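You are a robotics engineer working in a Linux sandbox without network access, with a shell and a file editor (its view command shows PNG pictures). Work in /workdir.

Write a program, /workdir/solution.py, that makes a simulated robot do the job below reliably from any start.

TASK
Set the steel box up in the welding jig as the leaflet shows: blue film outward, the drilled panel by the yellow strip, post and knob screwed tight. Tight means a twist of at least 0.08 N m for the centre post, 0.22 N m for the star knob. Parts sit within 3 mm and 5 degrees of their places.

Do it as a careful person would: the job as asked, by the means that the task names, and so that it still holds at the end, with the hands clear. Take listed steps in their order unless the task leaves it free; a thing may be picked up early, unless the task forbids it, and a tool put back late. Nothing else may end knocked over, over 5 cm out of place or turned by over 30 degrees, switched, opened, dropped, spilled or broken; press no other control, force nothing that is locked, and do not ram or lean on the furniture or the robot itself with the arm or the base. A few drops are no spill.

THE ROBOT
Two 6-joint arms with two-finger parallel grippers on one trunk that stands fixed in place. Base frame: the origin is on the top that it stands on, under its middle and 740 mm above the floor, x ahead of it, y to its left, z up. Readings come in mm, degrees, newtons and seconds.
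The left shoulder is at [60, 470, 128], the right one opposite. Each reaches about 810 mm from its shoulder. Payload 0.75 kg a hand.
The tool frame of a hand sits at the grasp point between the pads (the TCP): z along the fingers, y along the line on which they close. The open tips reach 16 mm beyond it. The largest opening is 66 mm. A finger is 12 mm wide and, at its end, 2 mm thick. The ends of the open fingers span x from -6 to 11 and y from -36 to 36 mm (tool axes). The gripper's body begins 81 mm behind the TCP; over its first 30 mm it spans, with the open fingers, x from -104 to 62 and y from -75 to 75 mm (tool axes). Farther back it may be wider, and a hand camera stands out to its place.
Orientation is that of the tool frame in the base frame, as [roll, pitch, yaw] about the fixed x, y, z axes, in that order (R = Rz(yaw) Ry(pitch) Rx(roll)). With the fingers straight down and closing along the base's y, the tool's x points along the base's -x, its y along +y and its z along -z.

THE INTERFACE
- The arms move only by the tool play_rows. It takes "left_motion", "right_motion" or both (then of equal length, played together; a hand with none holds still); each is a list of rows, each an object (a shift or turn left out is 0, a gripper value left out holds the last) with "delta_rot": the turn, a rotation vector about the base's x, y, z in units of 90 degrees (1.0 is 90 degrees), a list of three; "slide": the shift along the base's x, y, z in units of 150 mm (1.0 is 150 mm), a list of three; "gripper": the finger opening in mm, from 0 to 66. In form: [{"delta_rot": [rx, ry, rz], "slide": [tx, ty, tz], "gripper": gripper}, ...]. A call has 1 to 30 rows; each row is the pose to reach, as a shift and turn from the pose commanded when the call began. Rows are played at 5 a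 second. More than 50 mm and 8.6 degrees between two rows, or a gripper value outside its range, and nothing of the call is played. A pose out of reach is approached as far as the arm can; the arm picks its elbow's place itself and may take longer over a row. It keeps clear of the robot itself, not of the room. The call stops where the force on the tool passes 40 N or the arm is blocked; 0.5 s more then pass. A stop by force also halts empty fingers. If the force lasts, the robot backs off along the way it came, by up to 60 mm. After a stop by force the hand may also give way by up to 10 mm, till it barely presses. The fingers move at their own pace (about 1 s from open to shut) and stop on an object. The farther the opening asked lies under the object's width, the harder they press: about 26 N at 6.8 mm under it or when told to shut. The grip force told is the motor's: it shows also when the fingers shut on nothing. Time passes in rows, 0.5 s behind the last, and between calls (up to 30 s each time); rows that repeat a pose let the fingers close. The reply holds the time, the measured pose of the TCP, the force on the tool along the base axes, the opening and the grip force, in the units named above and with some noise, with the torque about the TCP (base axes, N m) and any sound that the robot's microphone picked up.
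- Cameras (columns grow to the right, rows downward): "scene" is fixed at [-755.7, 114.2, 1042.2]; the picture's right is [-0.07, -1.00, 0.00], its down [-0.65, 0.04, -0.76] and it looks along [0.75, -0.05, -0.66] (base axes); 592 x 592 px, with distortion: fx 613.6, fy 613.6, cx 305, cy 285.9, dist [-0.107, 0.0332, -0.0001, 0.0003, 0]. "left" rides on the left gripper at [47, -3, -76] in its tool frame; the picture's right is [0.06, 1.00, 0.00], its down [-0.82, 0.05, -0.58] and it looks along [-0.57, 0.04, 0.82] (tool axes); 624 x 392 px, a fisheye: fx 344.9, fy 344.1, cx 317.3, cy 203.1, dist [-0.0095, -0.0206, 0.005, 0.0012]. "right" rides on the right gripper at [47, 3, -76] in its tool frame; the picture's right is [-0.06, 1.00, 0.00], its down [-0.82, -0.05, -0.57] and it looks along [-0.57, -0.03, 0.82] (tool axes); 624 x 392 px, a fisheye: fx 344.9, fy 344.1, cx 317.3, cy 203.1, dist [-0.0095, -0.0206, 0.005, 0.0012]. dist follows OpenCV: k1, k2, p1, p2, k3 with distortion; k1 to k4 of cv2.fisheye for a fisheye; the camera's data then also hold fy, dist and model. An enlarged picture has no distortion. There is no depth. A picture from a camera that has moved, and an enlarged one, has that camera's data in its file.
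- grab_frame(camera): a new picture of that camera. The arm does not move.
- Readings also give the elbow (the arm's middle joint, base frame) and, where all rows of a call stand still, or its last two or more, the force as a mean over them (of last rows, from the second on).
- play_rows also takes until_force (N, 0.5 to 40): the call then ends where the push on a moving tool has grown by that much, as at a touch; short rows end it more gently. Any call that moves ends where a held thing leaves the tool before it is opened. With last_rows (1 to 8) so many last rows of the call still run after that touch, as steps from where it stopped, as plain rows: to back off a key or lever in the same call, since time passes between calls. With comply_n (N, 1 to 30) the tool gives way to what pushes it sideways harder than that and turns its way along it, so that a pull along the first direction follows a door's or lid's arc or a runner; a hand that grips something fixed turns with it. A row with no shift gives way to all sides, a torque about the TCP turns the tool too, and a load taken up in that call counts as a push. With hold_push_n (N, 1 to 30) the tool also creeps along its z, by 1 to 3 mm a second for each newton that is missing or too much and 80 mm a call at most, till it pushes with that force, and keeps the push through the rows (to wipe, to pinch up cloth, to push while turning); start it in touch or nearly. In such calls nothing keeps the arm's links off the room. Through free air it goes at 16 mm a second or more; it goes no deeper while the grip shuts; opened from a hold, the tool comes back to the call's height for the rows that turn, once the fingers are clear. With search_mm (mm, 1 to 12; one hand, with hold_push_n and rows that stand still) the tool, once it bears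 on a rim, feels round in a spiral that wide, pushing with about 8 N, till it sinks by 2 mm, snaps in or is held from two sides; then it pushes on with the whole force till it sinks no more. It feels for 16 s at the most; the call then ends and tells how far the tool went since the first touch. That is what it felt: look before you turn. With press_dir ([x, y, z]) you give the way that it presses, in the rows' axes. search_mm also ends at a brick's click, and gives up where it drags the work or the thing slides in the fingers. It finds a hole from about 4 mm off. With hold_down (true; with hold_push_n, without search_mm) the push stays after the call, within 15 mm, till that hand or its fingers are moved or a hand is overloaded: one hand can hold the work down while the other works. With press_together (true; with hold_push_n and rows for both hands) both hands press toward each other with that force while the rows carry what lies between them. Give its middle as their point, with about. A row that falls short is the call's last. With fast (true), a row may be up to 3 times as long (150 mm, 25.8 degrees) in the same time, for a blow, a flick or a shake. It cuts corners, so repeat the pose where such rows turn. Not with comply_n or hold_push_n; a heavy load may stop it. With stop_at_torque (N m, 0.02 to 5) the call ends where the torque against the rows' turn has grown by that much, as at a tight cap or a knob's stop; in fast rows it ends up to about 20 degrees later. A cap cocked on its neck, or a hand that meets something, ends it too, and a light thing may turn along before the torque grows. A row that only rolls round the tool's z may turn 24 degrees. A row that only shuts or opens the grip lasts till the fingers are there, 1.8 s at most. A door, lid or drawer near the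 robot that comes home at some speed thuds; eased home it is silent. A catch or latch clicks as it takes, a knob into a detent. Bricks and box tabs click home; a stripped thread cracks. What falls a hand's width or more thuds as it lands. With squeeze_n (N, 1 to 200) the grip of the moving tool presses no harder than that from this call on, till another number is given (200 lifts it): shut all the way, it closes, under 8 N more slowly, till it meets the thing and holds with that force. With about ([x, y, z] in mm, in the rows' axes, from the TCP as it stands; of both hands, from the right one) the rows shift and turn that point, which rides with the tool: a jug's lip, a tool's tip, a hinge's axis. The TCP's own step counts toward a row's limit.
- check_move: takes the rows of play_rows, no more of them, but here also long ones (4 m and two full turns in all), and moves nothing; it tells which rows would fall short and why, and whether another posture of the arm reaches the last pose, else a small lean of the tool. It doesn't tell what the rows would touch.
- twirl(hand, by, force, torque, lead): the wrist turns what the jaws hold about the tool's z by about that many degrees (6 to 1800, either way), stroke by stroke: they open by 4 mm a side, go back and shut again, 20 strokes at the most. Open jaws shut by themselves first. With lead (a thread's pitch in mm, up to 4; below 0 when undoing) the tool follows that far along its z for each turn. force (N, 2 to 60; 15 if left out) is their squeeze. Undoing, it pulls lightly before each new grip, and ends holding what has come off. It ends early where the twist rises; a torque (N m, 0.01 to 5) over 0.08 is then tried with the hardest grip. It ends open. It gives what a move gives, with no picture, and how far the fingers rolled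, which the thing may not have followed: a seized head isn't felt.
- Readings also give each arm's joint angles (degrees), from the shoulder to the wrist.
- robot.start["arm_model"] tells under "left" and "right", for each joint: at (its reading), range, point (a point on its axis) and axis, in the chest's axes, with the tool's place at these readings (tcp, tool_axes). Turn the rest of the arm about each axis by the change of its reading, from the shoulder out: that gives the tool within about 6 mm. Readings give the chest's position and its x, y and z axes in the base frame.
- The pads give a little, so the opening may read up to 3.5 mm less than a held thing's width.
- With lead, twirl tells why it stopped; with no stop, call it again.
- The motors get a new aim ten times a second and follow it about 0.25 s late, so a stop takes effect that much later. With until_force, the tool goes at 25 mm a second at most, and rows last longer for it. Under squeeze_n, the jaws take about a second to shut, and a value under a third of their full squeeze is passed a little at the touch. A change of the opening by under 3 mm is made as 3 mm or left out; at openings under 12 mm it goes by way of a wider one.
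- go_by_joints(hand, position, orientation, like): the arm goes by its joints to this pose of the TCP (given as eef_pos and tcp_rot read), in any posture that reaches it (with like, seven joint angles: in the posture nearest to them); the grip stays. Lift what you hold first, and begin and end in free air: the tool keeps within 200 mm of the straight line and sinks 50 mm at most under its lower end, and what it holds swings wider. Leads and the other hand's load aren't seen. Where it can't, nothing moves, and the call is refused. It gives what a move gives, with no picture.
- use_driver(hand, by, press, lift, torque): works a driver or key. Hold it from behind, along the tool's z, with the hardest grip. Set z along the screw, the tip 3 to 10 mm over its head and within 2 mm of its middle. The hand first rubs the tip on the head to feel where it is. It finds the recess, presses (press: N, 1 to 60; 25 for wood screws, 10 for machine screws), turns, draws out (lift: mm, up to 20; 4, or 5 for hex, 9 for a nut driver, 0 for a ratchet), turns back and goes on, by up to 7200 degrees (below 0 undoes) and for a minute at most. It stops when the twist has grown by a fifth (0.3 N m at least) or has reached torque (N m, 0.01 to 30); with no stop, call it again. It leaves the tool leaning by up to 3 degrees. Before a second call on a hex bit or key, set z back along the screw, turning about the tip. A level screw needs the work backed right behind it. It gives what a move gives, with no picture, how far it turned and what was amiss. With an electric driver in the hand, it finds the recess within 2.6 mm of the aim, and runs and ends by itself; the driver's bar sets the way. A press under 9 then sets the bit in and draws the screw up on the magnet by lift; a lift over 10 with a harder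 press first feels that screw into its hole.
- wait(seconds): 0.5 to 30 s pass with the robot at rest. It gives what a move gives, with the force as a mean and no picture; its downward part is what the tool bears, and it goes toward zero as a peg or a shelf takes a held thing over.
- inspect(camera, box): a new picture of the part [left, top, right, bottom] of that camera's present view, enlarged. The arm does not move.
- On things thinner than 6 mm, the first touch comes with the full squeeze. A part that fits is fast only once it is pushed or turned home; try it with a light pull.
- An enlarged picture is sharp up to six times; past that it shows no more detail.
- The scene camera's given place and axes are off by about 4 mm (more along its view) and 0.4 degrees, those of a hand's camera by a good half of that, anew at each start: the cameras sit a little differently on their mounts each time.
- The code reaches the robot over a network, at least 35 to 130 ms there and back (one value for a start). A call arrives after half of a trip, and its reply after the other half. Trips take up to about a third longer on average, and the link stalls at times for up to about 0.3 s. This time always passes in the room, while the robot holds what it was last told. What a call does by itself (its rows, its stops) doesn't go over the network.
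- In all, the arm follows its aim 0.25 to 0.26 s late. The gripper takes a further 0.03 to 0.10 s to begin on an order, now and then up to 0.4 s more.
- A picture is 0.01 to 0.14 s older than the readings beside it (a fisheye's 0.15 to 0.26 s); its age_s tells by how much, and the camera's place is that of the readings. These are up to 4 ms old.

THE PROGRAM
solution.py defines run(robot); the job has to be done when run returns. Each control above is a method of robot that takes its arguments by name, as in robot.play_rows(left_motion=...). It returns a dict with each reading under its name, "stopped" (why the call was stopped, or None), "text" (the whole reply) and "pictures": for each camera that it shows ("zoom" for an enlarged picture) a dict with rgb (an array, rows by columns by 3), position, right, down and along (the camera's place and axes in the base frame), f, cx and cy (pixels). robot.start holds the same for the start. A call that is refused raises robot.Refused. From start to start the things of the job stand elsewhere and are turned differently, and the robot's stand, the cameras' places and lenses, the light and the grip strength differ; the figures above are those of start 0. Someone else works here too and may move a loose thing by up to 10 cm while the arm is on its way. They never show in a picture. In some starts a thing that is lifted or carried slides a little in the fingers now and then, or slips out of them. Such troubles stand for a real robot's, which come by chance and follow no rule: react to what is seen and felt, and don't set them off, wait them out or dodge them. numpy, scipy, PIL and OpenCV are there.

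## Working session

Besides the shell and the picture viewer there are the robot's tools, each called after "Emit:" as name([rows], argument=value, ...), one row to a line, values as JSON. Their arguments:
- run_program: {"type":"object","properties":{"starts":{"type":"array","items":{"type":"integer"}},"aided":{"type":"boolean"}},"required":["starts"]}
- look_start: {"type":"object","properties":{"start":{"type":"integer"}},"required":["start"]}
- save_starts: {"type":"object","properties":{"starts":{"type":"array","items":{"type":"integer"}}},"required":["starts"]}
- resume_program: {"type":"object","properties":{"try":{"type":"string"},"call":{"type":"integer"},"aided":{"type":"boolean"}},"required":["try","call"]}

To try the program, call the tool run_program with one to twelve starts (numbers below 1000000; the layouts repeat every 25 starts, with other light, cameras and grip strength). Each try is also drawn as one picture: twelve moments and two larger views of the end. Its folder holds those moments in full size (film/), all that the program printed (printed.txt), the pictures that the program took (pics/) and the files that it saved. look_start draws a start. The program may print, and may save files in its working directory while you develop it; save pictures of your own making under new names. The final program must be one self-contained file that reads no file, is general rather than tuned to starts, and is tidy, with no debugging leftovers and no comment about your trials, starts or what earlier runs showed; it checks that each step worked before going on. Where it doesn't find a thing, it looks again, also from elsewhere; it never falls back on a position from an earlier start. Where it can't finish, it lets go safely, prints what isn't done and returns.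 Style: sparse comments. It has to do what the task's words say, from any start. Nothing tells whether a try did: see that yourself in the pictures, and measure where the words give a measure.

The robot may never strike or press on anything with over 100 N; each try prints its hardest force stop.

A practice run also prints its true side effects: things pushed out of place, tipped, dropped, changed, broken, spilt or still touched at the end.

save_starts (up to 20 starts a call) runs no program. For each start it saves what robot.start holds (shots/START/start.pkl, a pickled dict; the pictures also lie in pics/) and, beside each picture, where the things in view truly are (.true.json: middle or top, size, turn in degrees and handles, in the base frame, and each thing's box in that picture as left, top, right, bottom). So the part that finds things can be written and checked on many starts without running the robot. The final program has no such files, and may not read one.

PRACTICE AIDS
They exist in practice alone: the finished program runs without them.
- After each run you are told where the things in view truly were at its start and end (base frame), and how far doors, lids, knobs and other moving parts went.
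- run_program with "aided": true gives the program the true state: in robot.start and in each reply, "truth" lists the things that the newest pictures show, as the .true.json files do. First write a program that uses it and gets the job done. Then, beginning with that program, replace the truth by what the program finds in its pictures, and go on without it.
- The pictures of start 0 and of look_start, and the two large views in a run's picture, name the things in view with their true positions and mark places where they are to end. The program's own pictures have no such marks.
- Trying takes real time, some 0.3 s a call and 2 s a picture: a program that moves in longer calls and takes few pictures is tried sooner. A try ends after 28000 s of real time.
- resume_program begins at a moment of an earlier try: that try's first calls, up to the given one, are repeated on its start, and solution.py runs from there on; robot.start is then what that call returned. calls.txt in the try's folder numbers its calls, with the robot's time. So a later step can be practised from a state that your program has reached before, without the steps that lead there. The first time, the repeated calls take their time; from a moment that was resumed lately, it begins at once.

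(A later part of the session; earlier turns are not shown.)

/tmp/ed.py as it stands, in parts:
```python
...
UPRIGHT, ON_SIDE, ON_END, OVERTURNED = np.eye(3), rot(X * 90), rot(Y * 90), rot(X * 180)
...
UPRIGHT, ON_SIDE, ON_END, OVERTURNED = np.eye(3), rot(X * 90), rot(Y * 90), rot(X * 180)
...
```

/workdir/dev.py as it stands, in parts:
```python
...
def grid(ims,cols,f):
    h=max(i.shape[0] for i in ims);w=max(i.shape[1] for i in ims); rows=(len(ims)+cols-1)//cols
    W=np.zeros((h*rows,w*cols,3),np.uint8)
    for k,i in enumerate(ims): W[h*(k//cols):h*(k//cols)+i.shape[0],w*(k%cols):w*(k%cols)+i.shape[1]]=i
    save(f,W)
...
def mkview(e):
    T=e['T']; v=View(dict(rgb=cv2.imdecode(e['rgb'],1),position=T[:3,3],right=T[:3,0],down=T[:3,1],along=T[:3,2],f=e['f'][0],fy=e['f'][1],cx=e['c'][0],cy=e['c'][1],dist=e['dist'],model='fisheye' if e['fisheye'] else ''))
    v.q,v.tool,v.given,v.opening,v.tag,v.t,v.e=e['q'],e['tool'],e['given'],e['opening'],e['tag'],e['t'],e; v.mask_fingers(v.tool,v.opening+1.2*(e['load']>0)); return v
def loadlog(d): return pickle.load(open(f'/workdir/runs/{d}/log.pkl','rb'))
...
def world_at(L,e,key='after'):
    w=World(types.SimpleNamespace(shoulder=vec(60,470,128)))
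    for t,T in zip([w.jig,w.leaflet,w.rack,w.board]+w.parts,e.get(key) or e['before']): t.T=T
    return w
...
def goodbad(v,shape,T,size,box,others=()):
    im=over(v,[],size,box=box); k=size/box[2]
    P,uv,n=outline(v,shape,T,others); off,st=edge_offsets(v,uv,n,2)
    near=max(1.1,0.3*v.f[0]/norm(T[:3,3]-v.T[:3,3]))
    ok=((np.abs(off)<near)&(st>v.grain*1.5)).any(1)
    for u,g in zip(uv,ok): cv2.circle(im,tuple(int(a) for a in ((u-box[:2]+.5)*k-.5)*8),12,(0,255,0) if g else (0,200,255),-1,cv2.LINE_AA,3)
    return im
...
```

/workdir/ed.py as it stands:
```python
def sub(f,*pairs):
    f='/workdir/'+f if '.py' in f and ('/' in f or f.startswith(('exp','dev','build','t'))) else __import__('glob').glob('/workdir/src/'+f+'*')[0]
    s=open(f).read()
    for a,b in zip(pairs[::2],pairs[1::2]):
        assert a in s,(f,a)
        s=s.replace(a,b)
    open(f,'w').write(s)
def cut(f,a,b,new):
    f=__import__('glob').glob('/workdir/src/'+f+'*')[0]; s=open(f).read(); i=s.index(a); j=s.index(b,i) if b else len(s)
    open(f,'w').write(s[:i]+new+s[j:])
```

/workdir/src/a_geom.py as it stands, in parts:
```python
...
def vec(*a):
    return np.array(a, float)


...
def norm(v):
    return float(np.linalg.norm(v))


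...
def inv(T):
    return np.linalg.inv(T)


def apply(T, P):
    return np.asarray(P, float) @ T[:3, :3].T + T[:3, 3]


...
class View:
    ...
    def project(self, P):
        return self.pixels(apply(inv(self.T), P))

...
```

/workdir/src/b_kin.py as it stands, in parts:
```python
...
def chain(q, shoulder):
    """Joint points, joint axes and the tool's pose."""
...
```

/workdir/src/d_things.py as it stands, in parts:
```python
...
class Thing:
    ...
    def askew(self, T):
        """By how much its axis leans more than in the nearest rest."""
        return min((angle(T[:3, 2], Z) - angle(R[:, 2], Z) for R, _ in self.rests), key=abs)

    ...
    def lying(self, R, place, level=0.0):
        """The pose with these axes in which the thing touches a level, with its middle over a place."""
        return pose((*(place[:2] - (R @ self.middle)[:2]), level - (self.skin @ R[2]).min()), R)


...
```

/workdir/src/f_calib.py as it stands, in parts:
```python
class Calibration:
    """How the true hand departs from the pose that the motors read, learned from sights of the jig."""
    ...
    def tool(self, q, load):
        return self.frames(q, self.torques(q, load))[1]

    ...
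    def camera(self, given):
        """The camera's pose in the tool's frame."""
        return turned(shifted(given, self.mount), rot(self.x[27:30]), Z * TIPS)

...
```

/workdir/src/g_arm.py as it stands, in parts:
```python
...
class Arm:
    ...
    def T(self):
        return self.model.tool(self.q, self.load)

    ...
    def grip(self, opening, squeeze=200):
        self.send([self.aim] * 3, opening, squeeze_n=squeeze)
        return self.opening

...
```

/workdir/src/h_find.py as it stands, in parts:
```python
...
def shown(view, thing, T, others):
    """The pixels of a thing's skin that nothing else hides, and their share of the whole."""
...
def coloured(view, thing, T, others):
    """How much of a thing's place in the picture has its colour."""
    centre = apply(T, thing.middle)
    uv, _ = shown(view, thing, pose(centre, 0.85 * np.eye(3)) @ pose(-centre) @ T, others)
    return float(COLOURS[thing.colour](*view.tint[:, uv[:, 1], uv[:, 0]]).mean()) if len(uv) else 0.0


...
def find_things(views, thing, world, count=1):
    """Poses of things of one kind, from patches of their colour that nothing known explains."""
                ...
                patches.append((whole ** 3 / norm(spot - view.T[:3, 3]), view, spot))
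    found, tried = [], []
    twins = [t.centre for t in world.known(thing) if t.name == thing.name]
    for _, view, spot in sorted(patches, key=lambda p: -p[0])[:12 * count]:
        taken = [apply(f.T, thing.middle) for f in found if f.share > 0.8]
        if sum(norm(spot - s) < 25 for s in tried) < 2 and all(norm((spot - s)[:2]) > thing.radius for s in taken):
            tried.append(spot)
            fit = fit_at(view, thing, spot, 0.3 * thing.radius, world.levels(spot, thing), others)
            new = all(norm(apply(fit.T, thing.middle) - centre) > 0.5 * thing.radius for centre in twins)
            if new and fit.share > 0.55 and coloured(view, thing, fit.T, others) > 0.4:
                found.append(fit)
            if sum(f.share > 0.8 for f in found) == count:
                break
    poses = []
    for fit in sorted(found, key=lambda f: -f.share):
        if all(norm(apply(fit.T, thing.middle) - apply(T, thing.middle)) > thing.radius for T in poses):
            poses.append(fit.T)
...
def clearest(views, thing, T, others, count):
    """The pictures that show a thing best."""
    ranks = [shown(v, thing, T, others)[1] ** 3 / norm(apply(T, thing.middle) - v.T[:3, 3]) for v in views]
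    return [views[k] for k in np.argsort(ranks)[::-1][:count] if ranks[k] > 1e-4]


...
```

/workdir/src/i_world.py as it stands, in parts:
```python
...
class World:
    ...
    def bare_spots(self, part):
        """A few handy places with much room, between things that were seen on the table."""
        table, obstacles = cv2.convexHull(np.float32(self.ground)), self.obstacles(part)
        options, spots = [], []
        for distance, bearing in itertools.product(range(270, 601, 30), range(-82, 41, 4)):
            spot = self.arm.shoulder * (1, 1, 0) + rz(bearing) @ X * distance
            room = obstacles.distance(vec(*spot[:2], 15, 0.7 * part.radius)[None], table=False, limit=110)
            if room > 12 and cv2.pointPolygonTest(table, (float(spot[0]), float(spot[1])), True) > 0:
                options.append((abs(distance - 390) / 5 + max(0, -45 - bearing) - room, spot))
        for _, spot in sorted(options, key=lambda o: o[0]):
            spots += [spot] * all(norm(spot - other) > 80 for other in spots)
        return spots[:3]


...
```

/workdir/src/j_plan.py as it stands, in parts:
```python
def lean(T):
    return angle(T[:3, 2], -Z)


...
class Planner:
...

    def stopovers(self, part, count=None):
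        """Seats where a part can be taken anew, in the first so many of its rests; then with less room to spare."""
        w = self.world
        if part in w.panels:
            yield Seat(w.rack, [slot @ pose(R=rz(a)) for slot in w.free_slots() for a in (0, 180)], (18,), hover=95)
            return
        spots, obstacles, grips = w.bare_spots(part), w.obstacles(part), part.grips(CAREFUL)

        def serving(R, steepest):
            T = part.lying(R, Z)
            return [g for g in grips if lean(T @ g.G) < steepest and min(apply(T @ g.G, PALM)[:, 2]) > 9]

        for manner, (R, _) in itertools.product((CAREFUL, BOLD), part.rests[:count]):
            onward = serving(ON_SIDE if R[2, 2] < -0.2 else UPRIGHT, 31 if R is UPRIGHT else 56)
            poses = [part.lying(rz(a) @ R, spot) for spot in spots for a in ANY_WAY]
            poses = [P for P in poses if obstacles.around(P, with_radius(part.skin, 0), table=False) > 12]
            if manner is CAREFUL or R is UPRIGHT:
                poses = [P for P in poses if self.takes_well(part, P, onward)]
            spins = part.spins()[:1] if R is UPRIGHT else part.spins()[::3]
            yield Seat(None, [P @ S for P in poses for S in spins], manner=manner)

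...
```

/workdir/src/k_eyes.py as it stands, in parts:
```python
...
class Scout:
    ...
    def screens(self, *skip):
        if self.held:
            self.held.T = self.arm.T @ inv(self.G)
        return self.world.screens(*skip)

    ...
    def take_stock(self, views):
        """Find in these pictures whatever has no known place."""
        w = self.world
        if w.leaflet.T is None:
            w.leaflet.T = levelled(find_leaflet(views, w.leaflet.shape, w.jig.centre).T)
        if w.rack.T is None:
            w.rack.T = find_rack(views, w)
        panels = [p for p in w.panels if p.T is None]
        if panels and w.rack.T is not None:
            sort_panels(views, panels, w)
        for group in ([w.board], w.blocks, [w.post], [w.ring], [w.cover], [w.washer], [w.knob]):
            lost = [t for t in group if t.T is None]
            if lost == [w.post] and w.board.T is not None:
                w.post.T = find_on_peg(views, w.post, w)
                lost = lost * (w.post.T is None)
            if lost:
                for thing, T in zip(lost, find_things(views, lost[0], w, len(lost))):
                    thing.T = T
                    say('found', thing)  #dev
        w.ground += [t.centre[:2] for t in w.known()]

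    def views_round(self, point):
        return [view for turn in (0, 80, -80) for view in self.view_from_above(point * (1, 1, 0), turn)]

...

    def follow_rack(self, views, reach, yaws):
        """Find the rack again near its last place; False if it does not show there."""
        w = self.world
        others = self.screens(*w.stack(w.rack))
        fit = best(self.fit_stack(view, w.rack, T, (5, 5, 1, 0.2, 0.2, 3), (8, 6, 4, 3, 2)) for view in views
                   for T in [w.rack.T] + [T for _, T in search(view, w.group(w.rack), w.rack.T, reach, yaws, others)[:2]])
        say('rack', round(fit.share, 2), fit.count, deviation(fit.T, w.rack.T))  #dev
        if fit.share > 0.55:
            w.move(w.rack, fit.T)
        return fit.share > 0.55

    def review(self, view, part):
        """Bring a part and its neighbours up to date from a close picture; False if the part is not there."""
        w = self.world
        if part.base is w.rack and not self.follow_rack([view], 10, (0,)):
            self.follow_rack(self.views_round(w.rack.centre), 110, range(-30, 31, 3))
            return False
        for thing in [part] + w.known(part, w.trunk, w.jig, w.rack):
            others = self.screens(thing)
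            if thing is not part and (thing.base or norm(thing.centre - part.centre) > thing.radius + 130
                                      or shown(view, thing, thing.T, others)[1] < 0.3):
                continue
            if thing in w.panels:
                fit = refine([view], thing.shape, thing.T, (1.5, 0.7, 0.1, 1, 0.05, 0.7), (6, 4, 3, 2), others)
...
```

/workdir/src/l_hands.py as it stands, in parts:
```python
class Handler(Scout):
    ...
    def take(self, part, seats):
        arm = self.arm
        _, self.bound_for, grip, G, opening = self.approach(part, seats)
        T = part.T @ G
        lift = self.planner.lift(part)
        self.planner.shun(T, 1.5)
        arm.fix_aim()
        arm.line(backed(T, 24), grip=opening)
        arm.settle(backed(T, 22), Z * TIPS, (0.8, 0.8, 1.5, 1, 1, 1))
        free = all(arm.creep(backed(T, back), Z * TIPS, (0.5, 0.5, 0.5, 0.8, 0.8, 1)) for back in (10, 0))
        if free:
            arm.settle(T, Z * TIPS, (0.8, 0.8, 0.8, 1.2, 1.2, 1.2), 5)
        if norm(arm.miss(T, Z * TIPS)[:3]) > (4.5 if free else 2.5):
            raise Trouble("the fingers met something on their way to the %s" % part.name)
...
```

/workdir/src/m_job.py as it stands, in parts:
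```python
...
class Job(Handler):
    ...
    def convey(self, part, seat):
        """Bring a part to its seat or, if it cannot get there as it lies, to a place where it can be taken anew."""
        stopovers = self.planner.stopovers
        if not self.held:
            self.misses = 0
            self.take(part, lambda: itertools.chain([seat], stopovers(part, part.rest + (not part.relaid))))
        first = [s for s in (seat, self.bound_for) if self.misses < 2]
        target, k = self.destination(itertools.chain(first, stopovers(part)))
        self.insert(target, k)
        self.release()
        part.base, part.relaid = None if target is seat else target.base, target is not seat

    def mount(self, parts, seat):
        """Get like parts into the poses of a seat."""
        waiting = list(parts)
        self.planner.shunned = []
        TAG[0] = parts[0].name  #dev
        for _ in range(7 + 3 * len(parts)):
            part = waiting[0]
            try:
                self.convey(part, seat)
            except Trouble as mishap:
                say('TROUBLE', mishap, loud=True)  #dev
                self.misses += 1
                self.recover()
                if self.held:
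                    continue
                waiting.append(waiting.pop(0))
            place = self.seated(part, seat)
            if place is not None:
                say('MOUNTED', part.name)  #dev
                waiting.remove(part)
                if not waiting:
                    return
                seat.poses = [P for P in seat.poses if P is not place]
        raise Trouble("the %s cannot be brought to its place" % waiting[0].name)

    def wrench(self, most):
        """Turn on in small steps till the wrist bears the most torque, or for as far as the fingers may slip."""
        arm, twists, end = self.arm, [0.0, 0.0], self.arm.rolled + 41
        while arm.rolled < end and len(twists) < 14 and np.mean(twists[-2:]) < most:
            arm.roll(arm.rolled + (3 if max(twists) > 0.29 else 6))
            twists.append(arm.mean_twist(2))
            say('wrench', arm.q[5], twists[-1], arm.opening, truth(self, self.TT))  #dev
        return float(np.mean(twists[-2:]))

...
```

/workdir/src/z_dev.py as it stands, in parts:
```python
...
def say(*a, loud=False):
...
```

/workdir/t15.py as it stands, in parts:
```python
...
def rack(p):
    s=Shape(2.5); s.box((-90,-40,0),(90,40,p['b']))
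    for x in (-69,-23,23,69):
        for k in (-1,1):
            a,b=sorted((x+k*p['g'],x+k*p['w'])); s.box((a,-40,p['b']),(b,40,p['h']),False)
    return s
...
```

View /tmp/a.png

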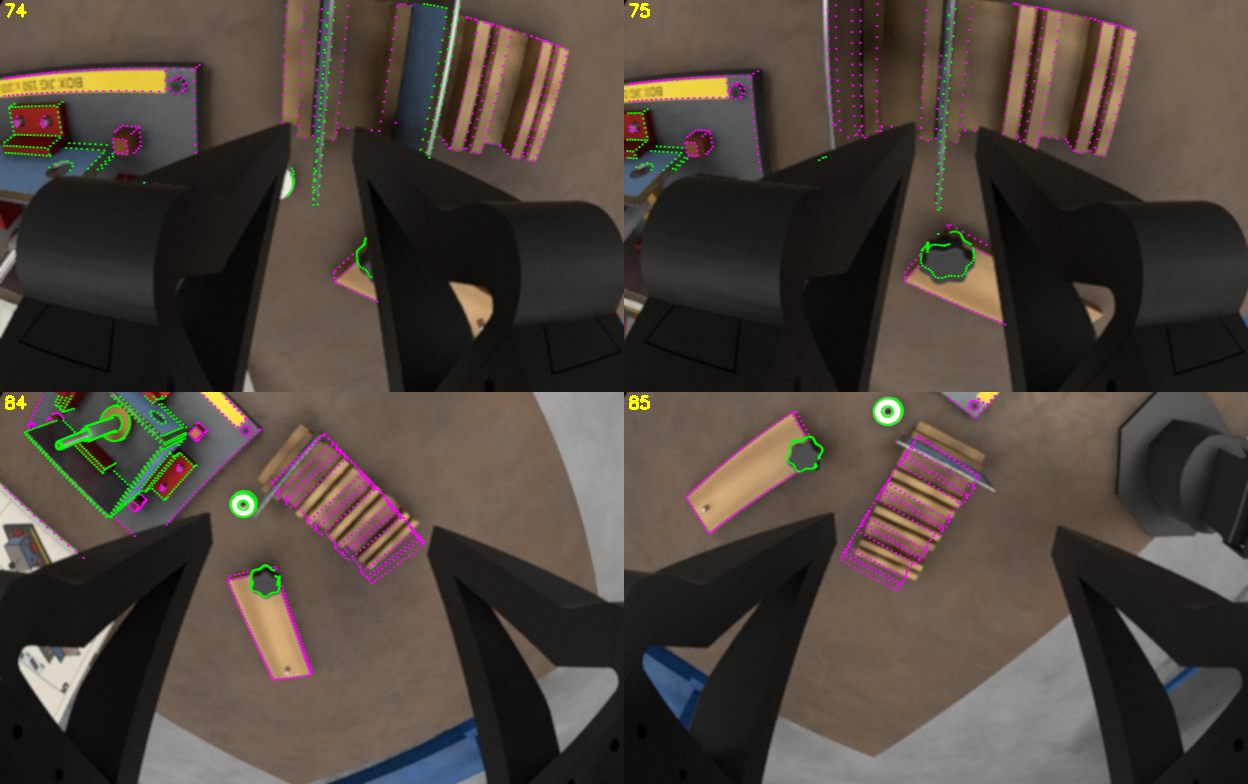

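```bash
cd /workdir && grep -n -B3 "left the tool" runs/*/say.txt | cut -c1-150 | grep -v creep | head -90; cat mv.py; python3 mv.py 033_start12 688 697
```

```text
runs/024_start2/say.txt-98-308 v28 review peg board(606,319,-9.2 t15 y48) 0.56 44 [2.2 2.5 1.4 15.4 -2.4 1.2]
runs/024_start2/say.txt-99-317 v28 at grip [0.0 0.0 -0.9 0.0 1.4 0.7]
runs/024_start2/say.txt-100-318 v28 gripped 40.30 [0.2 -0.1 -0.9 0.0 1.4 0.6]
runs/024_start2/say.txt:101:320 v28 REPLY stopped in row 5 (left hand): the held thing left the tool; the commanded pose is now the measured one stopp
--
runs/025_start0/say.txt-341-689 v89 review peg board(559,350,3.8 t0 y74) 0.99 141 [-0.4 -0.2 -0.1 -0.2 -0.1 -0.1]
runs/025_start0/say.txt-342-696 v89 at grip [0.4 -0.5 0.7 -0.4 -1.6 0.2]
runs/025_start0/say.txt-343-698 v89 gripped 1.50 [-0.2 -0.7 0.8 -0.4 -1.4 -0.1]
runs/025_start0/say.txt:344:699 v89 REPLY stopped in row 5 (left hand): the held thing left the tool; the commanded pose is now the measured one stopp
--
runs/025_start2/say.txt-564-1126 v157 review short panel(405,479,44.7 t0 y129) 0.85 62 [0.0 0.1 -0.0 -0.2 0.0 -0.2]
runs/025_start2/say.txt-565-1136 v157 at grip [-0.1 0.3 0.3 0.3 -1.3 0.3]
runs/025_start2/say.txt-566-1137 v157 gripped 1.10 [-0.1 -0.4 0.3 0.0 -1.2 -0.2]
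runs/025_start2/say.txt:567:1138 v157 REPLY stopped in row 5 (left hand): the held thing left the tool; the commanded pose is now the measured one sto
--
runs/025_start2/say.txt-661-1332 v186 review short panel(478,539,45.2 t2 y-50) 0.72 54 [-0.0 -0.0 -0.0 0.0 -0.0 -0.6]
runs/025_start2/say.txt-662-1339 v186 at grip [0.3 0.2 -0.5 0.0 -0.6 -0.2]
runs/025_start2/say.txt-663-1340 v186 gripped 1.10 [0.4 -0.6 -0.0 -0.2 -0.5 -0.2]
runs/025_start2/say.txt:664:1342 v186 REPLY stopped in row 5 (left hand): the held thing left the tool; the commanded pose is now the measured one sto
--
runs/026_start2/say.txt-168-398 v39 gripped 17.10 [0.4 -1.1 0.9 0.2 -0.1 -0.3]
runs/026_start2/say.txt-169-400 v39 lifted [0.7 0.9 -0.1 0.1 -0.4 -0.1] 17.10
runs/026_start2/say.txt-170-400 v39 go 2
runs/026_start2/say.txt:171:403 v39 REPLY stopped in row 7 (left hand): the held thing left the tool; the commanded pose is now the measured one stopp
--
runs/027_start0/say.txt-208-436 v45 gripped 17.20 [-0.6 0.1 -0.7 0.6 1.0 0.0]
runs/027_start0/say.txt-209-438 v45 lifted [0.8 -1.5 0.7 0.1 -0.2 -0.8] 17.20
runs/027_start0/say.txt-210-438 v45 go 2
runs/027_start0/say.txt:211:441 v45 REPLY stopped in row 12 (left hand): the held thing left the tool; the commanded pose is now the measured one stop
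--
runs/028_start0/say.txt-151-351 v35 gripped 17.20 [0.1 -0.8 0.1 0.6 -0.8 -1.1]
runs/028_start0/say.txt-152-353 v35 lifted [0.4 -0.2 0.2 0.1 -0.0 -0.2] 17.20
runs/028_start0/say.txt-153-353 v35 go 3
runs/028_start0/say.txt:154:358 v35 REPLY stopped in row 24 (left hand): the held thing left the tool; the commanded pose is now the measured one stop
--
runs/028_start0/say.txt-472-927 v80 gripped 55.50 [0.3 -0.6 -0.6 0.5 -0.7 -0.5]
runs/028_start0/say.txt-473-928 v80 lifted [0.9 -0.1 0.4 -0.1 -0.1 0.3] 55.20
runs/028_start0/say.txt-474-928 v80 go 2
runs/028_start0/say.txt:475:930 v80 REPLY stopped in row 6 (left hand): the held thing left the tool; the commanded pose is now the measured one stopp
--
runs/028_start2/say.txt-96-287 v24 at grip [-0.2 0.5 1.1 0.2 0.1 0.3]
runs/028_start2/say.txt-97-289 v24 gripped 41.00 [-0.4 -0.0 0.4 0.1 0.3 0.1]
runs/028_start2/say.txt:98:290 v24 REPLY stopped in row 5 (left hand): the held thing left the tool; the commanded pose is now the measured one stoppe
--
runs/028_start2/say.txt-116-361 v29 at grip [0.1 -1.2 -0.5 -0.2 0.2 -0.1]
runs/028_start2/say.txt-117-363 v29 gripped 41.00 [0.9 -0.3 0.1 0.3 -0.1 -0.2]
runs/028_start2/say.txt:118:364 v29 REPLY stopped in row 5 (left hand): the held thing left the tool; the commanded pose is now the measured one stopp
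--
runs/028_start2/say.txt-136-443 v34 at grip [0.9 -0.5 1.0 0.1 -0.0 -0.2]
runs/028_start2/say.txt-137-444 v34 gripped 41.00 [-0.3 -0.0 0.4 0.2 0.3 -0.2]
runs/028_start2/say.txt:138:446 v34 REPLY stopped in row 5 (left hand): the held thing left the tool; the commanded pose is now the measured one stopp
--
runs/030_start18/say.txt-179-401 v42 gripped 17.20 [0.4 0.5 0.5 0.5 -0.3 -0.4]
runs/030_start18/say.txt-180-403 v42 lifted [0.3 0.8 -0.5 0.4 0.1 0.1] 17.20
runs/030_start18/say.txt-181-403 v42 go 3
runs/030_start18/say.txt:182:405 v42 REPLY stopped in row 5 (left hand): the held thing left the tool; the commanded pose is now the measured one stop
--
runs/030_start18/say.txt-195-425 v43 go 3
runs/030_start18/say.txt-196-432 v44 anchor 0.72 329 [0.2 0.3 -0.1 -0.1 -0.1 -0.3]
runs/030_start18/say.txt-197-432 v44 in hand slotted block 0.92 222 [0.0 0.1 -0.2 0.2 -0.2 0.0]
runs/030_start18/say.txt:198:433 v44 REPLY stopped in row 3 (left hand): the held thing left the tool; the commanded pose is now the measured one stop
--
runs/030_start6/say.txt-191-402 v42 gripped 17.10 [-0.4 0.4 -0.9 0.2 -0.2 -0.3]
runs/030_start6/say.txt-192-404 v42 lifted [1.0 0.2 -0.4 0.1 -0.4 -0.4] 17.10
runs/030_start6/say.txt-193-404 v42 go 3
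runs/030_start6/say.txt:194:406 v42 REPLY stopped in row 6 (left hand): the held thing left the tool; the commanded pose is now the measured one stopp
--
runs/033_start12/say.txt-122-331 v29 gripped 55.50 [0.2 -0.1 -0.1 -0.3 0.2 -0.2]
runs/033_start12/say.txt-123-332 v29 lifted [0.9 0.3 0.0 -0.1 -0.2 0.2] 55.50
runs/033_start12/say.txt-124-332 v29 go 3
runs/033_start12/say.txt:125:335 v29 REPLY stopped in row 8 (left hand): the held thing left the tool; the commanded pose is now the measured one hear
--
runs/033_start12/say.txt-319-670 v74 at grip [0.2 -0.2 -0.2 0.0 -0.3 -0.1]
runs/033_start12/say.txt-320-672 v74 gripped 1.20 [-0.1 -0.4 0.8 -0.1 -0.2 -0.1]
runs/033_start12/say.txt:321:673 v74 REPLY stopped in row 5 (left hand): the held thing left the tool; the commanded pose is now the measured one stop
--
runs/033_start15/say.txt-220-470 v49 at grip [-0.4 0.1 -0.7 -0.0 -0.6 -0.0]
runs/033_start15/say.txt-221-472 v49 gripped 1.30 [0.1 -0.2 -1.1 -0.0 -0.7 -0.1]
runs/033_start15/say.txt:222:473 v49 REPLY stopped in row 5 (left hand): the held thing left the tool; the commanded pose is now the measured one stop
--
runs/033_start19/say.txt-149-410 v35 gripped 55.40 [0.1 0.6 -0.1 -1.1 -0.5 -0.0]
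runs/033_start19/say.txt-150-412 v35 lifted [0.7 0.1 0.5 0.0 -0.1 0.2] 55.40
runs/033_start19/say.txt-151-412 v35 go 2
runs/033_start19/say.txt:152:414 v35 REPLY stopped in row 4 (left hand): the held thing left the tool; the commanded pose is now the measured one stop
from dev import *
L=loadlog(sys.argv[1]); a,b=map(float,sys.argv[2:4])
for e in L['log']:
    if e['kind']=='move' and a<=e['t']<=b: print('%.1f'%e['t'],e.get('rows'),'q',e['q'].round(1),'q-goal',(e['q']-e['goal']).round(2),'bias',e['bias'].round(1),'F',np.round(e['F']),e['opening'],e['stopped'] or '')
688.6 3 q [  5.8  16.6 101.2   0.   62.6  49. ] q-goal [-0.03 -0.04 -0.05  0.18  0.04 -0.19] bias [0.  0.1 0.  0.  0.  0.2] F [3. 1. 1.] 1.2 
690.2 5 q [ 5.8 14.6 98.6  0.  67.2 49. ] q-goal [ 0.04  0.05  0.    0.   -0.05  0.04] bias [0.  0.1 0.  0.  0.  0.2] F [ 0. -0. -5.] 1.2 
696.6 28 q [ -27.3    9.4   89.3   -0.1   81.  -159.8] q-goal [-0.11 -0.17  0.12  0.06 -0.02  0.01] bias [0.  0.1 0.  0.  0.  0.1] F [-0.  1. -4.] 1.2 
```

```bash
cd /workdir && cat > t52.py <<'E'
from dev import *
import time
ims=[]
for d in sys.argv[2:]:
    d=d.replace('_','_start'); L=loadlog(d); es=[e for e in L['log'] if e['kind']=='view']
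    vs=[mkview(e) for e in es[:19] if e['tool'] is not None and e['tag']=='calib' and e['fisheye']]
    m=Calibration(vec(60,470,128)); m.x=L['x']; m.mount=L['mount']
    for v in vs: v.tool=m.tool(v.q,0); v.T=v.tool@m.camera(v.given)
    e=[e for e in es if e['tag']!='calib'][0]
    w=world_at(L,e,'before'); th=getattr(w,sys.argv[1]); th.T=None
    old=fit_at
    def fit_at(view,thing,spot,*a):
        f=old(view,thing,spot,*a); print(vs.index(view),spot.round(),round(f.share,2),f.count,round(coloured(view,thing,f.T,w.screens(thing)),2),f.T[:3,3].round(),round(thing.askew(f.T)))
        c=view.project(spot); r=30; box=(int(np.clip(c[0]-r,0,view.w-2*r)),int(np.clip(c[1]-r,0,view.h-2*r)),2*r,2*r); ims.append(goodbad(view,thing.shape,f.T,150,box,w.screens(thing)))
        return f
    t=time.time(); print(d,[T[:3,3].round() for T in find_things(vs,th,w)],time.time()-t); fit_at=old
grid(ims,8,'/tmp/a.png')
E
python3 t52.py washer 033_7 033_8
```

```text
033_start7 [array([681., 481.,  -1.])] 2.991283655166626
033_start8 [array([807., 902.,  -1.])] 2.352207899093628Traceback (most recent call last):
  File "/workdir/t52.py", line 17, in <module>
    grid(ims,8,'/tmp/a.png')
    ~~~~^^^^^^^^^^^^^^^^^^^^
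  File "/workdir/dev.py", line 19, in grid
    h=max(i.shape[0] for i in ims);w=max(i.shape[1] for i in ims); rows=(len(ims)+cols-1)//cols
ValueError: max() iterable argument is empty
```

View /tmp/a.png

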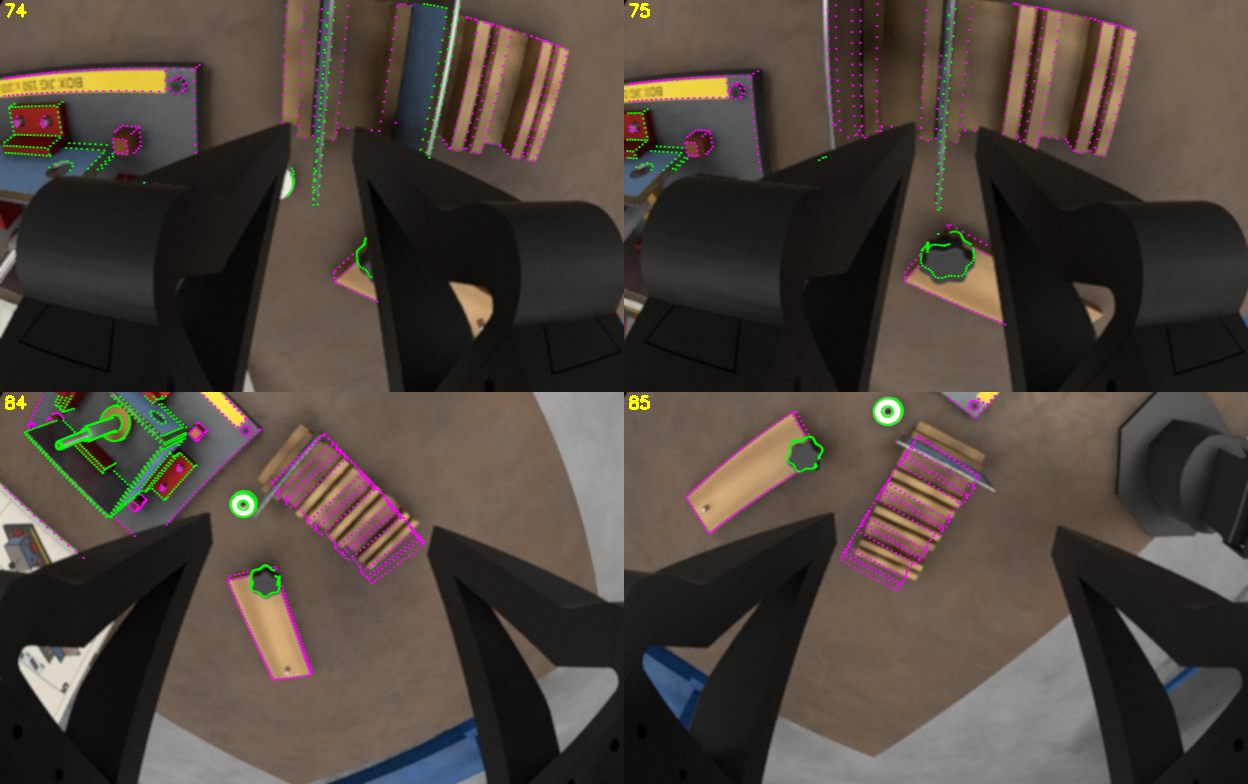

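```bash
cd /workdir && sed -i 's/^import time/import time,dev/; s/    def fit_at(view/    def fa(view/; s/    t=time.time(); print/    dev.fit_at=fa; t=time.time(); print/; s/; fit_at=old/; dev.fit_at=old/' t52.py && python3 t52.py washer 033_7 033_8
```

```text
10 [684. 481.   5.] 0.66 103 0.85 [682. 481.  -1.] 0
11 [683. 483.   5.] 0.79 124 0.79 [681. 481.  -1.] 0
7 [-144.  378.    5.] 0.27 34 0.95 [-142.  379.   -1.] 0
2 [-112.  404.    5.] 0.25 15 0.72 [-116.  402.   -1.] 0
9 [282. 896.   5.] 0.0 0 0.41 [281. 892.  -1.] 0
6 [342. 833.   5.] 0.74 35 0.84 [341. 812.   8.] 37
033_start7 [array([681., 481.,  -1.])] 3.07721209526062
10 [615. 649.   5.] 0.7 109 0.84 [614. 647.  -1.] 0
9 [616. 648.   5.] 0.66 103 0.78 [614. 647.  -1.] 0
13 [ 485. -244.    5.] 0.11 18 0.98 [ 481. -243.   -1.] 0
6 [ 36. 605.   5.] 0.41 30 0.65 [ 36. 596.  -1.] 0
2 [803. 893.   5.] 0.94 29 0.82 [807. 902.  -1.] 0
033_start8 [array([807., 902.,  -1.])] 2.418381690979004
```

View /tmp/a.png

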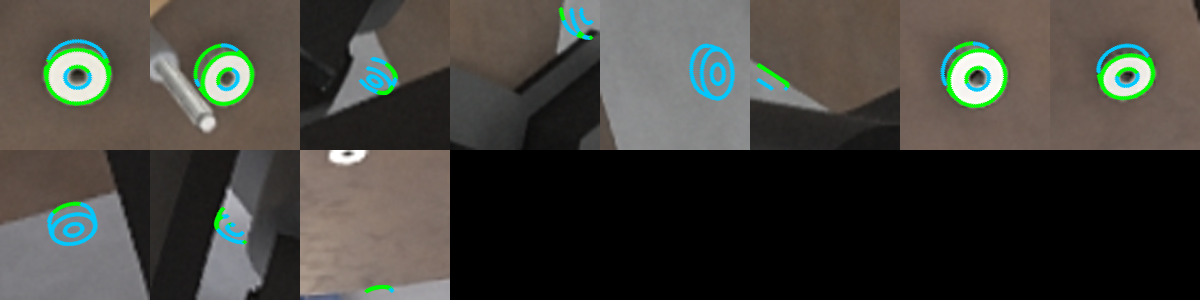

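```bash
cd /workdir && cat > e1.py <<'E'
from ed import *
sub('h_find','''            new = all(norm(apply(fit.T, thing.middle) - centre)''','''            fit.share *= min(1.0, 0.4 + shown(view, thing, fit.T, others)[1])
            new = all(norm(apply(fit.T, thing.middle) - centre)''')
sub('i_world','range(-82, 41, 4)','range(-70, 41, 4)')
sub('j_plan','def stopovers(self, part, count=None):','def stopovers(self, part, steepest=31, count=None):')
sub('j_plan','31 if R is UPRIGHT else 56)','min(31, steepest) if R is UPRIGHT else 56)')
sub('j_plan','''        def serving(R, steepest):
            T = part.lying(R, Z)
            return [g for g in grips if lean(T @ g.G) < steepest and''','''        def serving(R, most):
            T = part.lying(R, Z)
            return [g for g in grips if lean(T @ g.G) < most and''')
sub('m_job','''        stopovers = self.planner.stopovers
''','''        stopovers = functools.partial(self.planner.stopovers, part, seat.steepest)
''')
sub('m_job','stopovers(part, part.rest + (not part.relaid))','stopovers(part.rest + (not part.relaid))')
sub('m_job','itertools.chain(first, stopovers(part))','itertools.chain(first, stopovers())')
sub('m_job','''                seat.poses = [P for P in seat.poses if P is not place]
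''','''                seat.poses = [P for P in seat.poses if P is not place]
            elif part.T is None and part.last is not None:
                self.take_stock(self.views_round(part.last[:3, 3]))
''')
sub('k_eyes','''        if panels and w.rack.T is not None:
''','''        if panels and w.rack.T is not None:
            if any(p.last is not None for p in panels):
                self.follow_rack(clearest(views, w.rack, w.rack.T, [], 3))
''')
sub('k_eyes','def follow_rack(self, views, reach, yaws):','def follow_rack(self, views, reach=110, yaws=range(-30, 31, 3)):')
sub('k_eyes','self.follow_rack(self.views_round(w.rack.centre), 110, range(-30, 31, 3))','self.follow_rack(self.views_round(w.rack.centre))')
sub('l_hands','''        T = part.T @ G
        lift =''','''        T = part.T @ G
        part.T, G = T @ inv(grip.G), grip.G
        lift =''')
E
python3 e1.py && python3 t52.py washer 033_7 033_8 | grep 033; grep -h -A14 "rolled" runs/033_start14/say.txt | grep "rolled\|wrench\|opened\|TIGHT" | head -30 | cut -c1-160; grep -h TIGHT runs/03[03]*/say.txt; cat src/e_fit.py | grep -n "def best" -A6
```

```text
033_start7 [array([681., 481.,  -1.])] 2.994039535522461
033_start8 [array([614., 647.,  -1.])] 2.276644229888916
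164 v22 rolled True 125.01 0.04 14.50 [-0.2 -0.7 1.5 0.0 -0.2 -0.2] [([315.0, 251.0, 77.0], -152.0, 0)]
165 v22 opened 808.15 0.00 [([315.0, 251.0, 77.0], -152.0, 0)]
182 v22 rolled True 125.05 0.08 14.50 [-0.4 -0.9 1.6 0.1 -0.3 -0.4] [([315.0, 251.0, 76.0], -31.0, 0)]
184 v22 opened 568.18 0.00 [([315.0, 251.0, 76.0], -31.0, 0)]
206 v22 rolled True 124.71 0.06 14.50 [-0.3 -0.9 0.6 -0.2 -0.2 -0.1] [([315.0, 251.0, 75.0], 90.0, 0)]
207 v22 opened 328.46 0.00 [([315.0, 251.0, 75.0], 90.0, 0)]
225 v22 rolled True 124.62 0.06 14.50 [-0.3 -1.0 1.1 -0.1 -0.3 -0.3] [([315.0, 251.0, 75.0], -149.0, 0)]
227 v22 opened 88.93 0.00 [([315.0, 251.0, 75.0], -149.0, 0)]
240 v22 rolled False -32.71 -0.16 14.50 [0.3 -0.6 1.1 -0.0 -0.4 -0.3] [([315.0, 251.0, 74.0], 131.0, 0)]
244 v22 wrench -27.52 0.11 14.50 [([315.0, 251.0, 74.0], 130.0, 0)]
247 v22 wrench -21.85 0.19 14.50 [([315.0, 251.0, 74.0], 126.0, 0)]
250 v22 wrench -15.74 0.18 14.50 [([315.0, 251.0, 74.0], 121.0, 0)]
254 v22 wrench -10.04 0.24 14.50 [([315.0, 251.0, 74.0], 120.0, 0)]
257 v22 wrench -4.26 0.20 14.50 [([315.0, 251.0, 74.0], 120.0, 0)]
260 v22 wrench 2.26 0.06 14.50 [([315.0, 251.0, 74.0], 120.0, 0)]
263 v22 wrench 8.18 0.18 14.50 [([315.0, 251.0, 74.0], 120.0, 0)]
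265 v22 opened -34.41 0.12 [([315.0, 251.0, 74.0], 120.0, 0)]
268 v23 TIGHT centre post 0.12
244 v23 TIGHT centre post 0.19
1130 v109 TIGHT star knob 0.33
273 v25 TIGHT centre post 0.17
1162 v110 TIGHT star knob 0.44
234 v22 TIGHT centre post 0.25
1170 v117 TIGHT star knob 0.36
268 v26 TIGHT centre post 0.23
1394 v133 TIGHT star knob 0.44
277 v23 TIGHT centre post 0.22
1247 v114 TIGHT star knob 0.59
244 v23 TIGHT centre post 0.28
262 v23 TIGHT centre post 0.22
249 v23 TIGHT centre post 0.25
1152 v106 TIGHT star knob 0.38
268 v23 TIGHT centre post 0.12
251 v23 TIGHT centre post 0.17
1146 v113 TIGHT star knob 0.37
253 v23 TIGHT centre post 0.22
1120 v106 TIGHT star knob 0.34
279 v24 TIGHT centre post 0.24
1353 v123 TIGHT star knob 0.46
249 v23 TIGHT centre post 0.25
1114 v108 TIGHT star knob 0.37
278 v23 TIGHT centre post 0.25
271 v24 TIGHT centre post 0.26
1210 v115 TIGHT star knob 0.35
129:def best_shift(view, shape, T, reach, others=(), blur=1.5):
130-    """The shift in the picture at which the shape's edges match best: (score, from, to)."""
131-    _, uv, normals = outline(view, shape, T, others)
132-    if len(uv) < 8:
133-        return -1.0, view.c, view.c
134-    thin = slice(None, None, 1 + len(uv) // 250)
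135-    steps = np.arange(-reach, reach + 0.1, blur)
--
168:def best(fits):
169-    return max(fits, key=lambda f: f.score, default=Fit(np.eye(4)))
```

```bash
cd /workdir && python3 - <<'E'
from ed import *
sub('m_job','''        return float(np.mean(twists[-2:]))''','''        return float(max(np.mean(twists[-2:]), np.mean(twists[-5:])))''')
E
for d in runs/02[789]_* runs/03[0-3]_*; do awk -v d=$(basename $d) '$1>100 && $3=="found" {printf "%s %s %s %s %s %s | prev: %s\n", d,$1,$4,$5,$6,$7,p} {if($3=="review"||$3=="TROUBLE"||$3=="rack")p=$3" "$4" "$5" "$6" "$7" "$8" "$9" "$10}' $d/say.txt; done | cut -c1-170 | head -60; grep -h "rack 0\.[0-5]" runs/0[23]*/say.txt | head
```

```text
027_start11 903 washer(785,307,9.8 t23 y2)  | prev: TROUBLE the washer cannot be taken where it
027_start11 924 washer(786,307,9.8 t23 y2)  | prev: TROUBLE the washer cannot be taken where it
027_start11 946 washer(786,307,9.9 t23 y2)  | prev: TROUBLE the washer cannot be taken where it
027_start11 967 washer(786,307,9.8 t23 y-2)  | prev: TROUBLE the washer cannot be taken where it
027_start11 988 washer(786,307,9.7 t23 y2)  | prev: TROUBLE the washer cannot be taken where it
027_start11 1010 washer(786,307,9.9 t23 y2)  | prev: TROUBLE the washer cannot be taken where it
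027_start11 1031 washer(785,307,9.8 t23 y2)  | prev: TROUBLE the washer cannot be taken where it
027_start11 1053 washer(785,307,9.9 t23 y1)  | prev: TROUBLE the washer cannot be taken where it
027_start11 1075 washer(786,307,9.7 t23 y-2)  | prev: TROUBLE the washer cannot be taken where it
027_start9 336 purge ring(546,228,6.5 t0 y0) | prev: review purge ring(492,203,6.2 t0 y0) 0.00 0 [0.0
028_start0 470 slotted block(348,288,37.4 t87 y-46) | prev: review star knob(524,200,11.4 t180 y41) 0.89 89 [3.5
028_start17 853 washer(776,226,5.8 t0 y0)  | prev: TROUBLE the washer cannot be taken where it
028_start17 890 washer(777,225,5.1 t0 y-0)  | prev: TROUBLE the washer cannot be taken where it
028_start17 927 washer(777,225,5.3 t0 y-0)  | prev: TROUBLE the washer cannot be taken where it
028_start17 964 washer(776,225,5.5 t0 y-0)  | prev: TROUBLE the washer cannot be taken where it
028_start17 1000 washer(776,225,5.7 t0 y-0)  | prev: TROUBLE the washer cannot be taken where it
028_start17 1038 washer(776,226,5.6 t0 y0)  | prev: TROUBLE the washer cannot be taken where it
028_start17 1075 washer(776,226,5.8 t0 y0)  | prev: TROUBLE the washer cannot be taken where it
028_start17 1113 washer(775,227,5.9 t0 y0)  | prev: TROUBLE the washer cannot be taken where it
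028_start17 1150 washer(777,226,5.3 t0 y0)  | prev: TROUBLE the washer cannot be taken where it
028_start2 308 purge ring(608,302,9.7 t0 y-0) | prev: TROUBLE the purge ring does not come free
028_start2 382 purge ring(608,304,9.4 t0 y0) | prev: TROUBLE the purge ring does not come free
028_start2 464 purge ring(609,302,9.8 t0 y0) | prev: TROUBLE the purge ring does not come free
028_start3 673 cover(32,-166,12.9 t1 y126)  | prev: TROUBLE the cover cannot be taken where it
028_start3 700 cover(32,-166,13.4 t1 y126)  | prev: TROUBLE the cover cannot be taken where it
028_start3 726 cover(32,-165,13.2 t1 y126)  | prev: TROUBLE the cover cannot be taken where it
028_start3 752 cover(32,-166,13.2 t1 y126)  | prev: TROUBLE the cover cannot be taken where it
028_start3 778 cover(32,-166,13.0 t1 y126)  | prev: TROUBLE the cover cannot be taken where it
028_start3 805 cover(32,-165,13.0 t1 y126)  | prev: TROUBLE the cover cannot be taken where it
028_start3 833 cover(32,-166,13.0 t1 y126)  | prev: TROUBLE the cover cannot be taken where it
028_start3 860 cover(32,-166,12.9 t1 y126)  | prev: TROUBLE the cover cannot be taken where it
028_start3 887 cover(32,-165,13.1 t1 y126)  | prev: TROUBLE the cover cannot be taken where it
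028_start5 470 slotted block(-14,143,11.6 t0 y59) | prev: review slotted block(203,414,12.8 t0 y93) 0.91 256 [2.2
028_start5 489 slotted block(-14,143,11.5 t0 y59) | prev: TROUBLE the slotted block cannot be taken where
028_start5 508 slotted block(-15,143,11.4 t0 y59) | prev: TROUBLE the slotted block cannot be taken where
028_start5 526 slotted block(-14,143,11.6 t0 y59) | prev: TROUBLE the slotted block cannot be taken where
028_start5 546 slotted block(-13,146,10.8 t13 y63) | prev: TROUBLE the slotted block cannot be taken where
028_start5 562 slotted block(-14,143,11.5 t0 y59) | prev: TROUBLE the slotted block cannot be taken where
028_start5 582 slotted block(-14,143,11.3 t0 y59) | prev: TROUBLE the slotted block cannot be taken where
028_start5 599 slotted block(-14,143,11.4 t0 y59) | prev: TROUBLE the slotted block cannot be taken where
028_start5 616 slotted block(-14,143,11.4 t0 y59) | prev: TROUBLE the slotted block cannot be taken where
028_start5 634 slotted block(-14,143,11.5 t0 y59) | prev: TROUBLE the slotted block cannot be taken where
028_start5 651 slotted block(-14,143,11.4 t0 y59) | prev: TROUBLE the slotted block cannot be taken where
028_start5 670 slotted block(-14,143,11.5 t0 y59) | prev: TROUBLE the slotted block cannot be taken where
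028_start5 686 slotted block(-14,143,11.5 t0 y59) | prev: TROUBLE the slotted block cannot be taken where
028_start5 703 slotted block(-14,143,11.3 t0 y59) | prev: TROUBLE the slotted block cannot be taken where
028_start5 719 slotted block(-14,143,11.3 t0 y59) | prev: TROUBLE the slotted block cannot be taken where
029_start0 392 slotted block(469,180,13.5 t0 y168) | prev: review slotted block(420,149,13.9 t0 y180) 0.27 42 [-6.9
029_start17 782 washer(777,225,4.4 t0 y-0)  | prev: TROUBLE the washer cannot be taken where it
029_start17 826 washer(777,226,4.4 t0 y0)  | prev: TROUBLE the washer cannot be taken where it
029_start17 869 washer(777,226,4.4 t0 y0)  | prev: TROUBLE the washer cannot be taken where it
029_start17 913 washer(777,225,4.4 t0 y-0)  | prev: TROUBLE the washer cannot be taken where it
029_start17 956 washer(777,226,4.4 t0 y0)  | prev: TROUBLE the washer cannot be taken where it
029_start17 1000 washer(777,226,4.4 t0 y0)  | prev: TROUBLE the washer cannot be taken where it
029_start17 1043 washer(777,226,4.4 t0 y0)  | prev: TROUBLE the washer cannot be taken where it
029_start17 1086 washer(777,226,4.4 t0 y0)  | prev: TROUBLE the washer cannot be taken where it
029_start17 1130 washer(777,226,4.4 t0 y0)  | prev: TROUBLE the washer cannot be taken where it
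029_start5 995 washer(673,489,4.4 t0 y-0)  | prev: TROUBLE the washer cannot be taken where it
030_start16 833 star knob(395,387,14.7 t55 y164) | prev: review star knob(456,303,11.9 t0 y23) 0.21 35 [8.8
030_start18 464 slotted block(283,276,22.7 t174 y-143) | prev: TROUBLE not in place slotted block  
```

```bash
cd /workdir && python3 - <<'E'
import glob,re
n=0
for f in sorted(glob.glob('runs/03[03]_*/say.txt')):
    for l in open(f):
        m=re.match(r'(\d+) v(\d+) review (.*\)) (\S+) (\d+) ',l)
        if m:
            n+=1
            if float(m[4])<0.5 : print(f[5:-8],m[1],'v'+m[2],m[3],m[4],m[5])
print(n)
E
```

```text
030_start0 399 v44 leaflet(596,102,131.0 t0 y-137) 0.00 0
030_start16 246 v23 leaflet(485,33,131.0 t0 y-138) 0.03 2
030_start16 246 v23 star knob(456,303,11.9 t0 y23) 0.04 4
030_start16 256 v24 leaflet(485,33,131.0 t0 y-138) 0.07 3
030_start16 256 v24 star knob(456,303,11.9 t0 y23) 0.05 7
030_start16 818 v106 star knob(456,303,11.9 t0 y23) 0.21 35
030_start16 844 v110 leaflet(485,33,131.0 t0 y-138) 0.00 0
030_start18 517 v55 leaflet(533,1,134.7 t0 y-132) 0.21 14
030_start18 671 v70 slotted block(294,258,32.4 t87 y32) 0.42 61
030_start18 698 v72 leaflet(533,1,134.7 t0 y-132) 0.27 23
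030_start4 420 v39 slotted block(419,99,9.7 t12 y175) 0.49 72
033_start14 281 v24 purge ring(521,300,6.4 t0 y-0) 0.00 0
033_start19 844 v105 star knob(658,255,11.9 t0 y52) 0.00 0
033_start19 952 v114 star knob(658,255,11.9 t0 y52) 0.00 0
033_start8 442 v42 slotted block(198,28,12.5 t0 y-5) 0.01 2
400
```

```bash
cd /workdir && sed -n 75,128p src/e_fit.py
```

```text
class Fit:
    def __init__(self, T, share=0.0, count=0, info=None):
        self.T, self.share, self.count = T, share, count
        self.info = np.zeros((6, 6)) if info is None else info
        self.score = count * (2 - 1 / share) if share else -1e6


def refine(views, shape, T, sigma, reaches=(6, 3, 2), others=(), frame=None, prior=None):
    """Fit a shape's edges to pictures; sigma is how far it may stray, in mm and degrees of a frame on it."""
    prior = T if prior is None else prior
    F = np.eye(4) if frame is None else inv(prior) @ frame
    A = np.kron(np.eye(2), F[:3, :3].T)
    A[:3, 3:] = F[:3, :3].T @ np.radians(np.cross(np.eye(3), F[:3, 3])).T
    stiff = A.T @ np.diag(1 / np.square(np.array(sigma, float))) @ A
    stiff[5, 5] += 1e4 * shape.round
    fit = Fit(T)
    for reach in reaches:
        found = []
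        for view in views:
            P, uv, normals = outline(view, shape, T, others)
            if len(P):
                found.append((view, P, uv, normals) + edge_offsets(view, uv, normals, reach))
        if sum(len(f[1]) for f in found) < 8:
            return Fit(T)
        for width in (1.0, 0.7, 0.5, 0.4):
            width = max(1.1, width * reach)
            info, pull, good, total = np.zeros((6, 6)), np.zeros(6), 0, 0
            for view, P, uv, normals, offsets, strength in found:
                now = view.project(apply(T, P))
                slope = np.stack([((view.project(apply(T, P + 0.05 * e)) - now) * normals).sum(1) / 0.05
                                  for e in np.eye(3)], 1)
                J = np.hstack([slope, np.cross(P, slope) * np.pi / 180])
                miss = offsets - ((now - uv) * normals).sum(1)[:, None]
                trust = np.clip((strength - view.grain) / (3 * view.grain), 0, 1)
                weight = trust * np.maximum(1 - (miss / (1.5 * width)) ** 2, 0) ** 2
                pick = np.arange(len(P)), weight.argmax(1)
                w, miss = weight[pick], miss[pick]
                info += J.T @ (J * w[:, None])
                pull += J.T @ (w * miss)
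                near = max(1.1, 0.3 * view.f[0] / norm(T[:3, 3] - view.T[:3, 3]))
                good += int(((w > 0.1) & (np.abs(miss) < near)).sum())
                total += len(P)
            T = nudged(T, np.linalg.solve(info + stiff, pull - stiff @ deviation(T, prior)))
            fit = Fit(T, good / total, good, info)
    return fit


def edge_scores(view, uv, normals, blur):
    """How well the picture's edges run along the given ones; the last but one axis is averaged."""
    t = sample(view.tensor(blur), uv)
    nx, ny = normals[..., 0], normals[..., 1]
    return (t[..., 0] * (nx * nx - ny * ny) + t[..., 1] * 2 * nx * ny).mean(-1)
```

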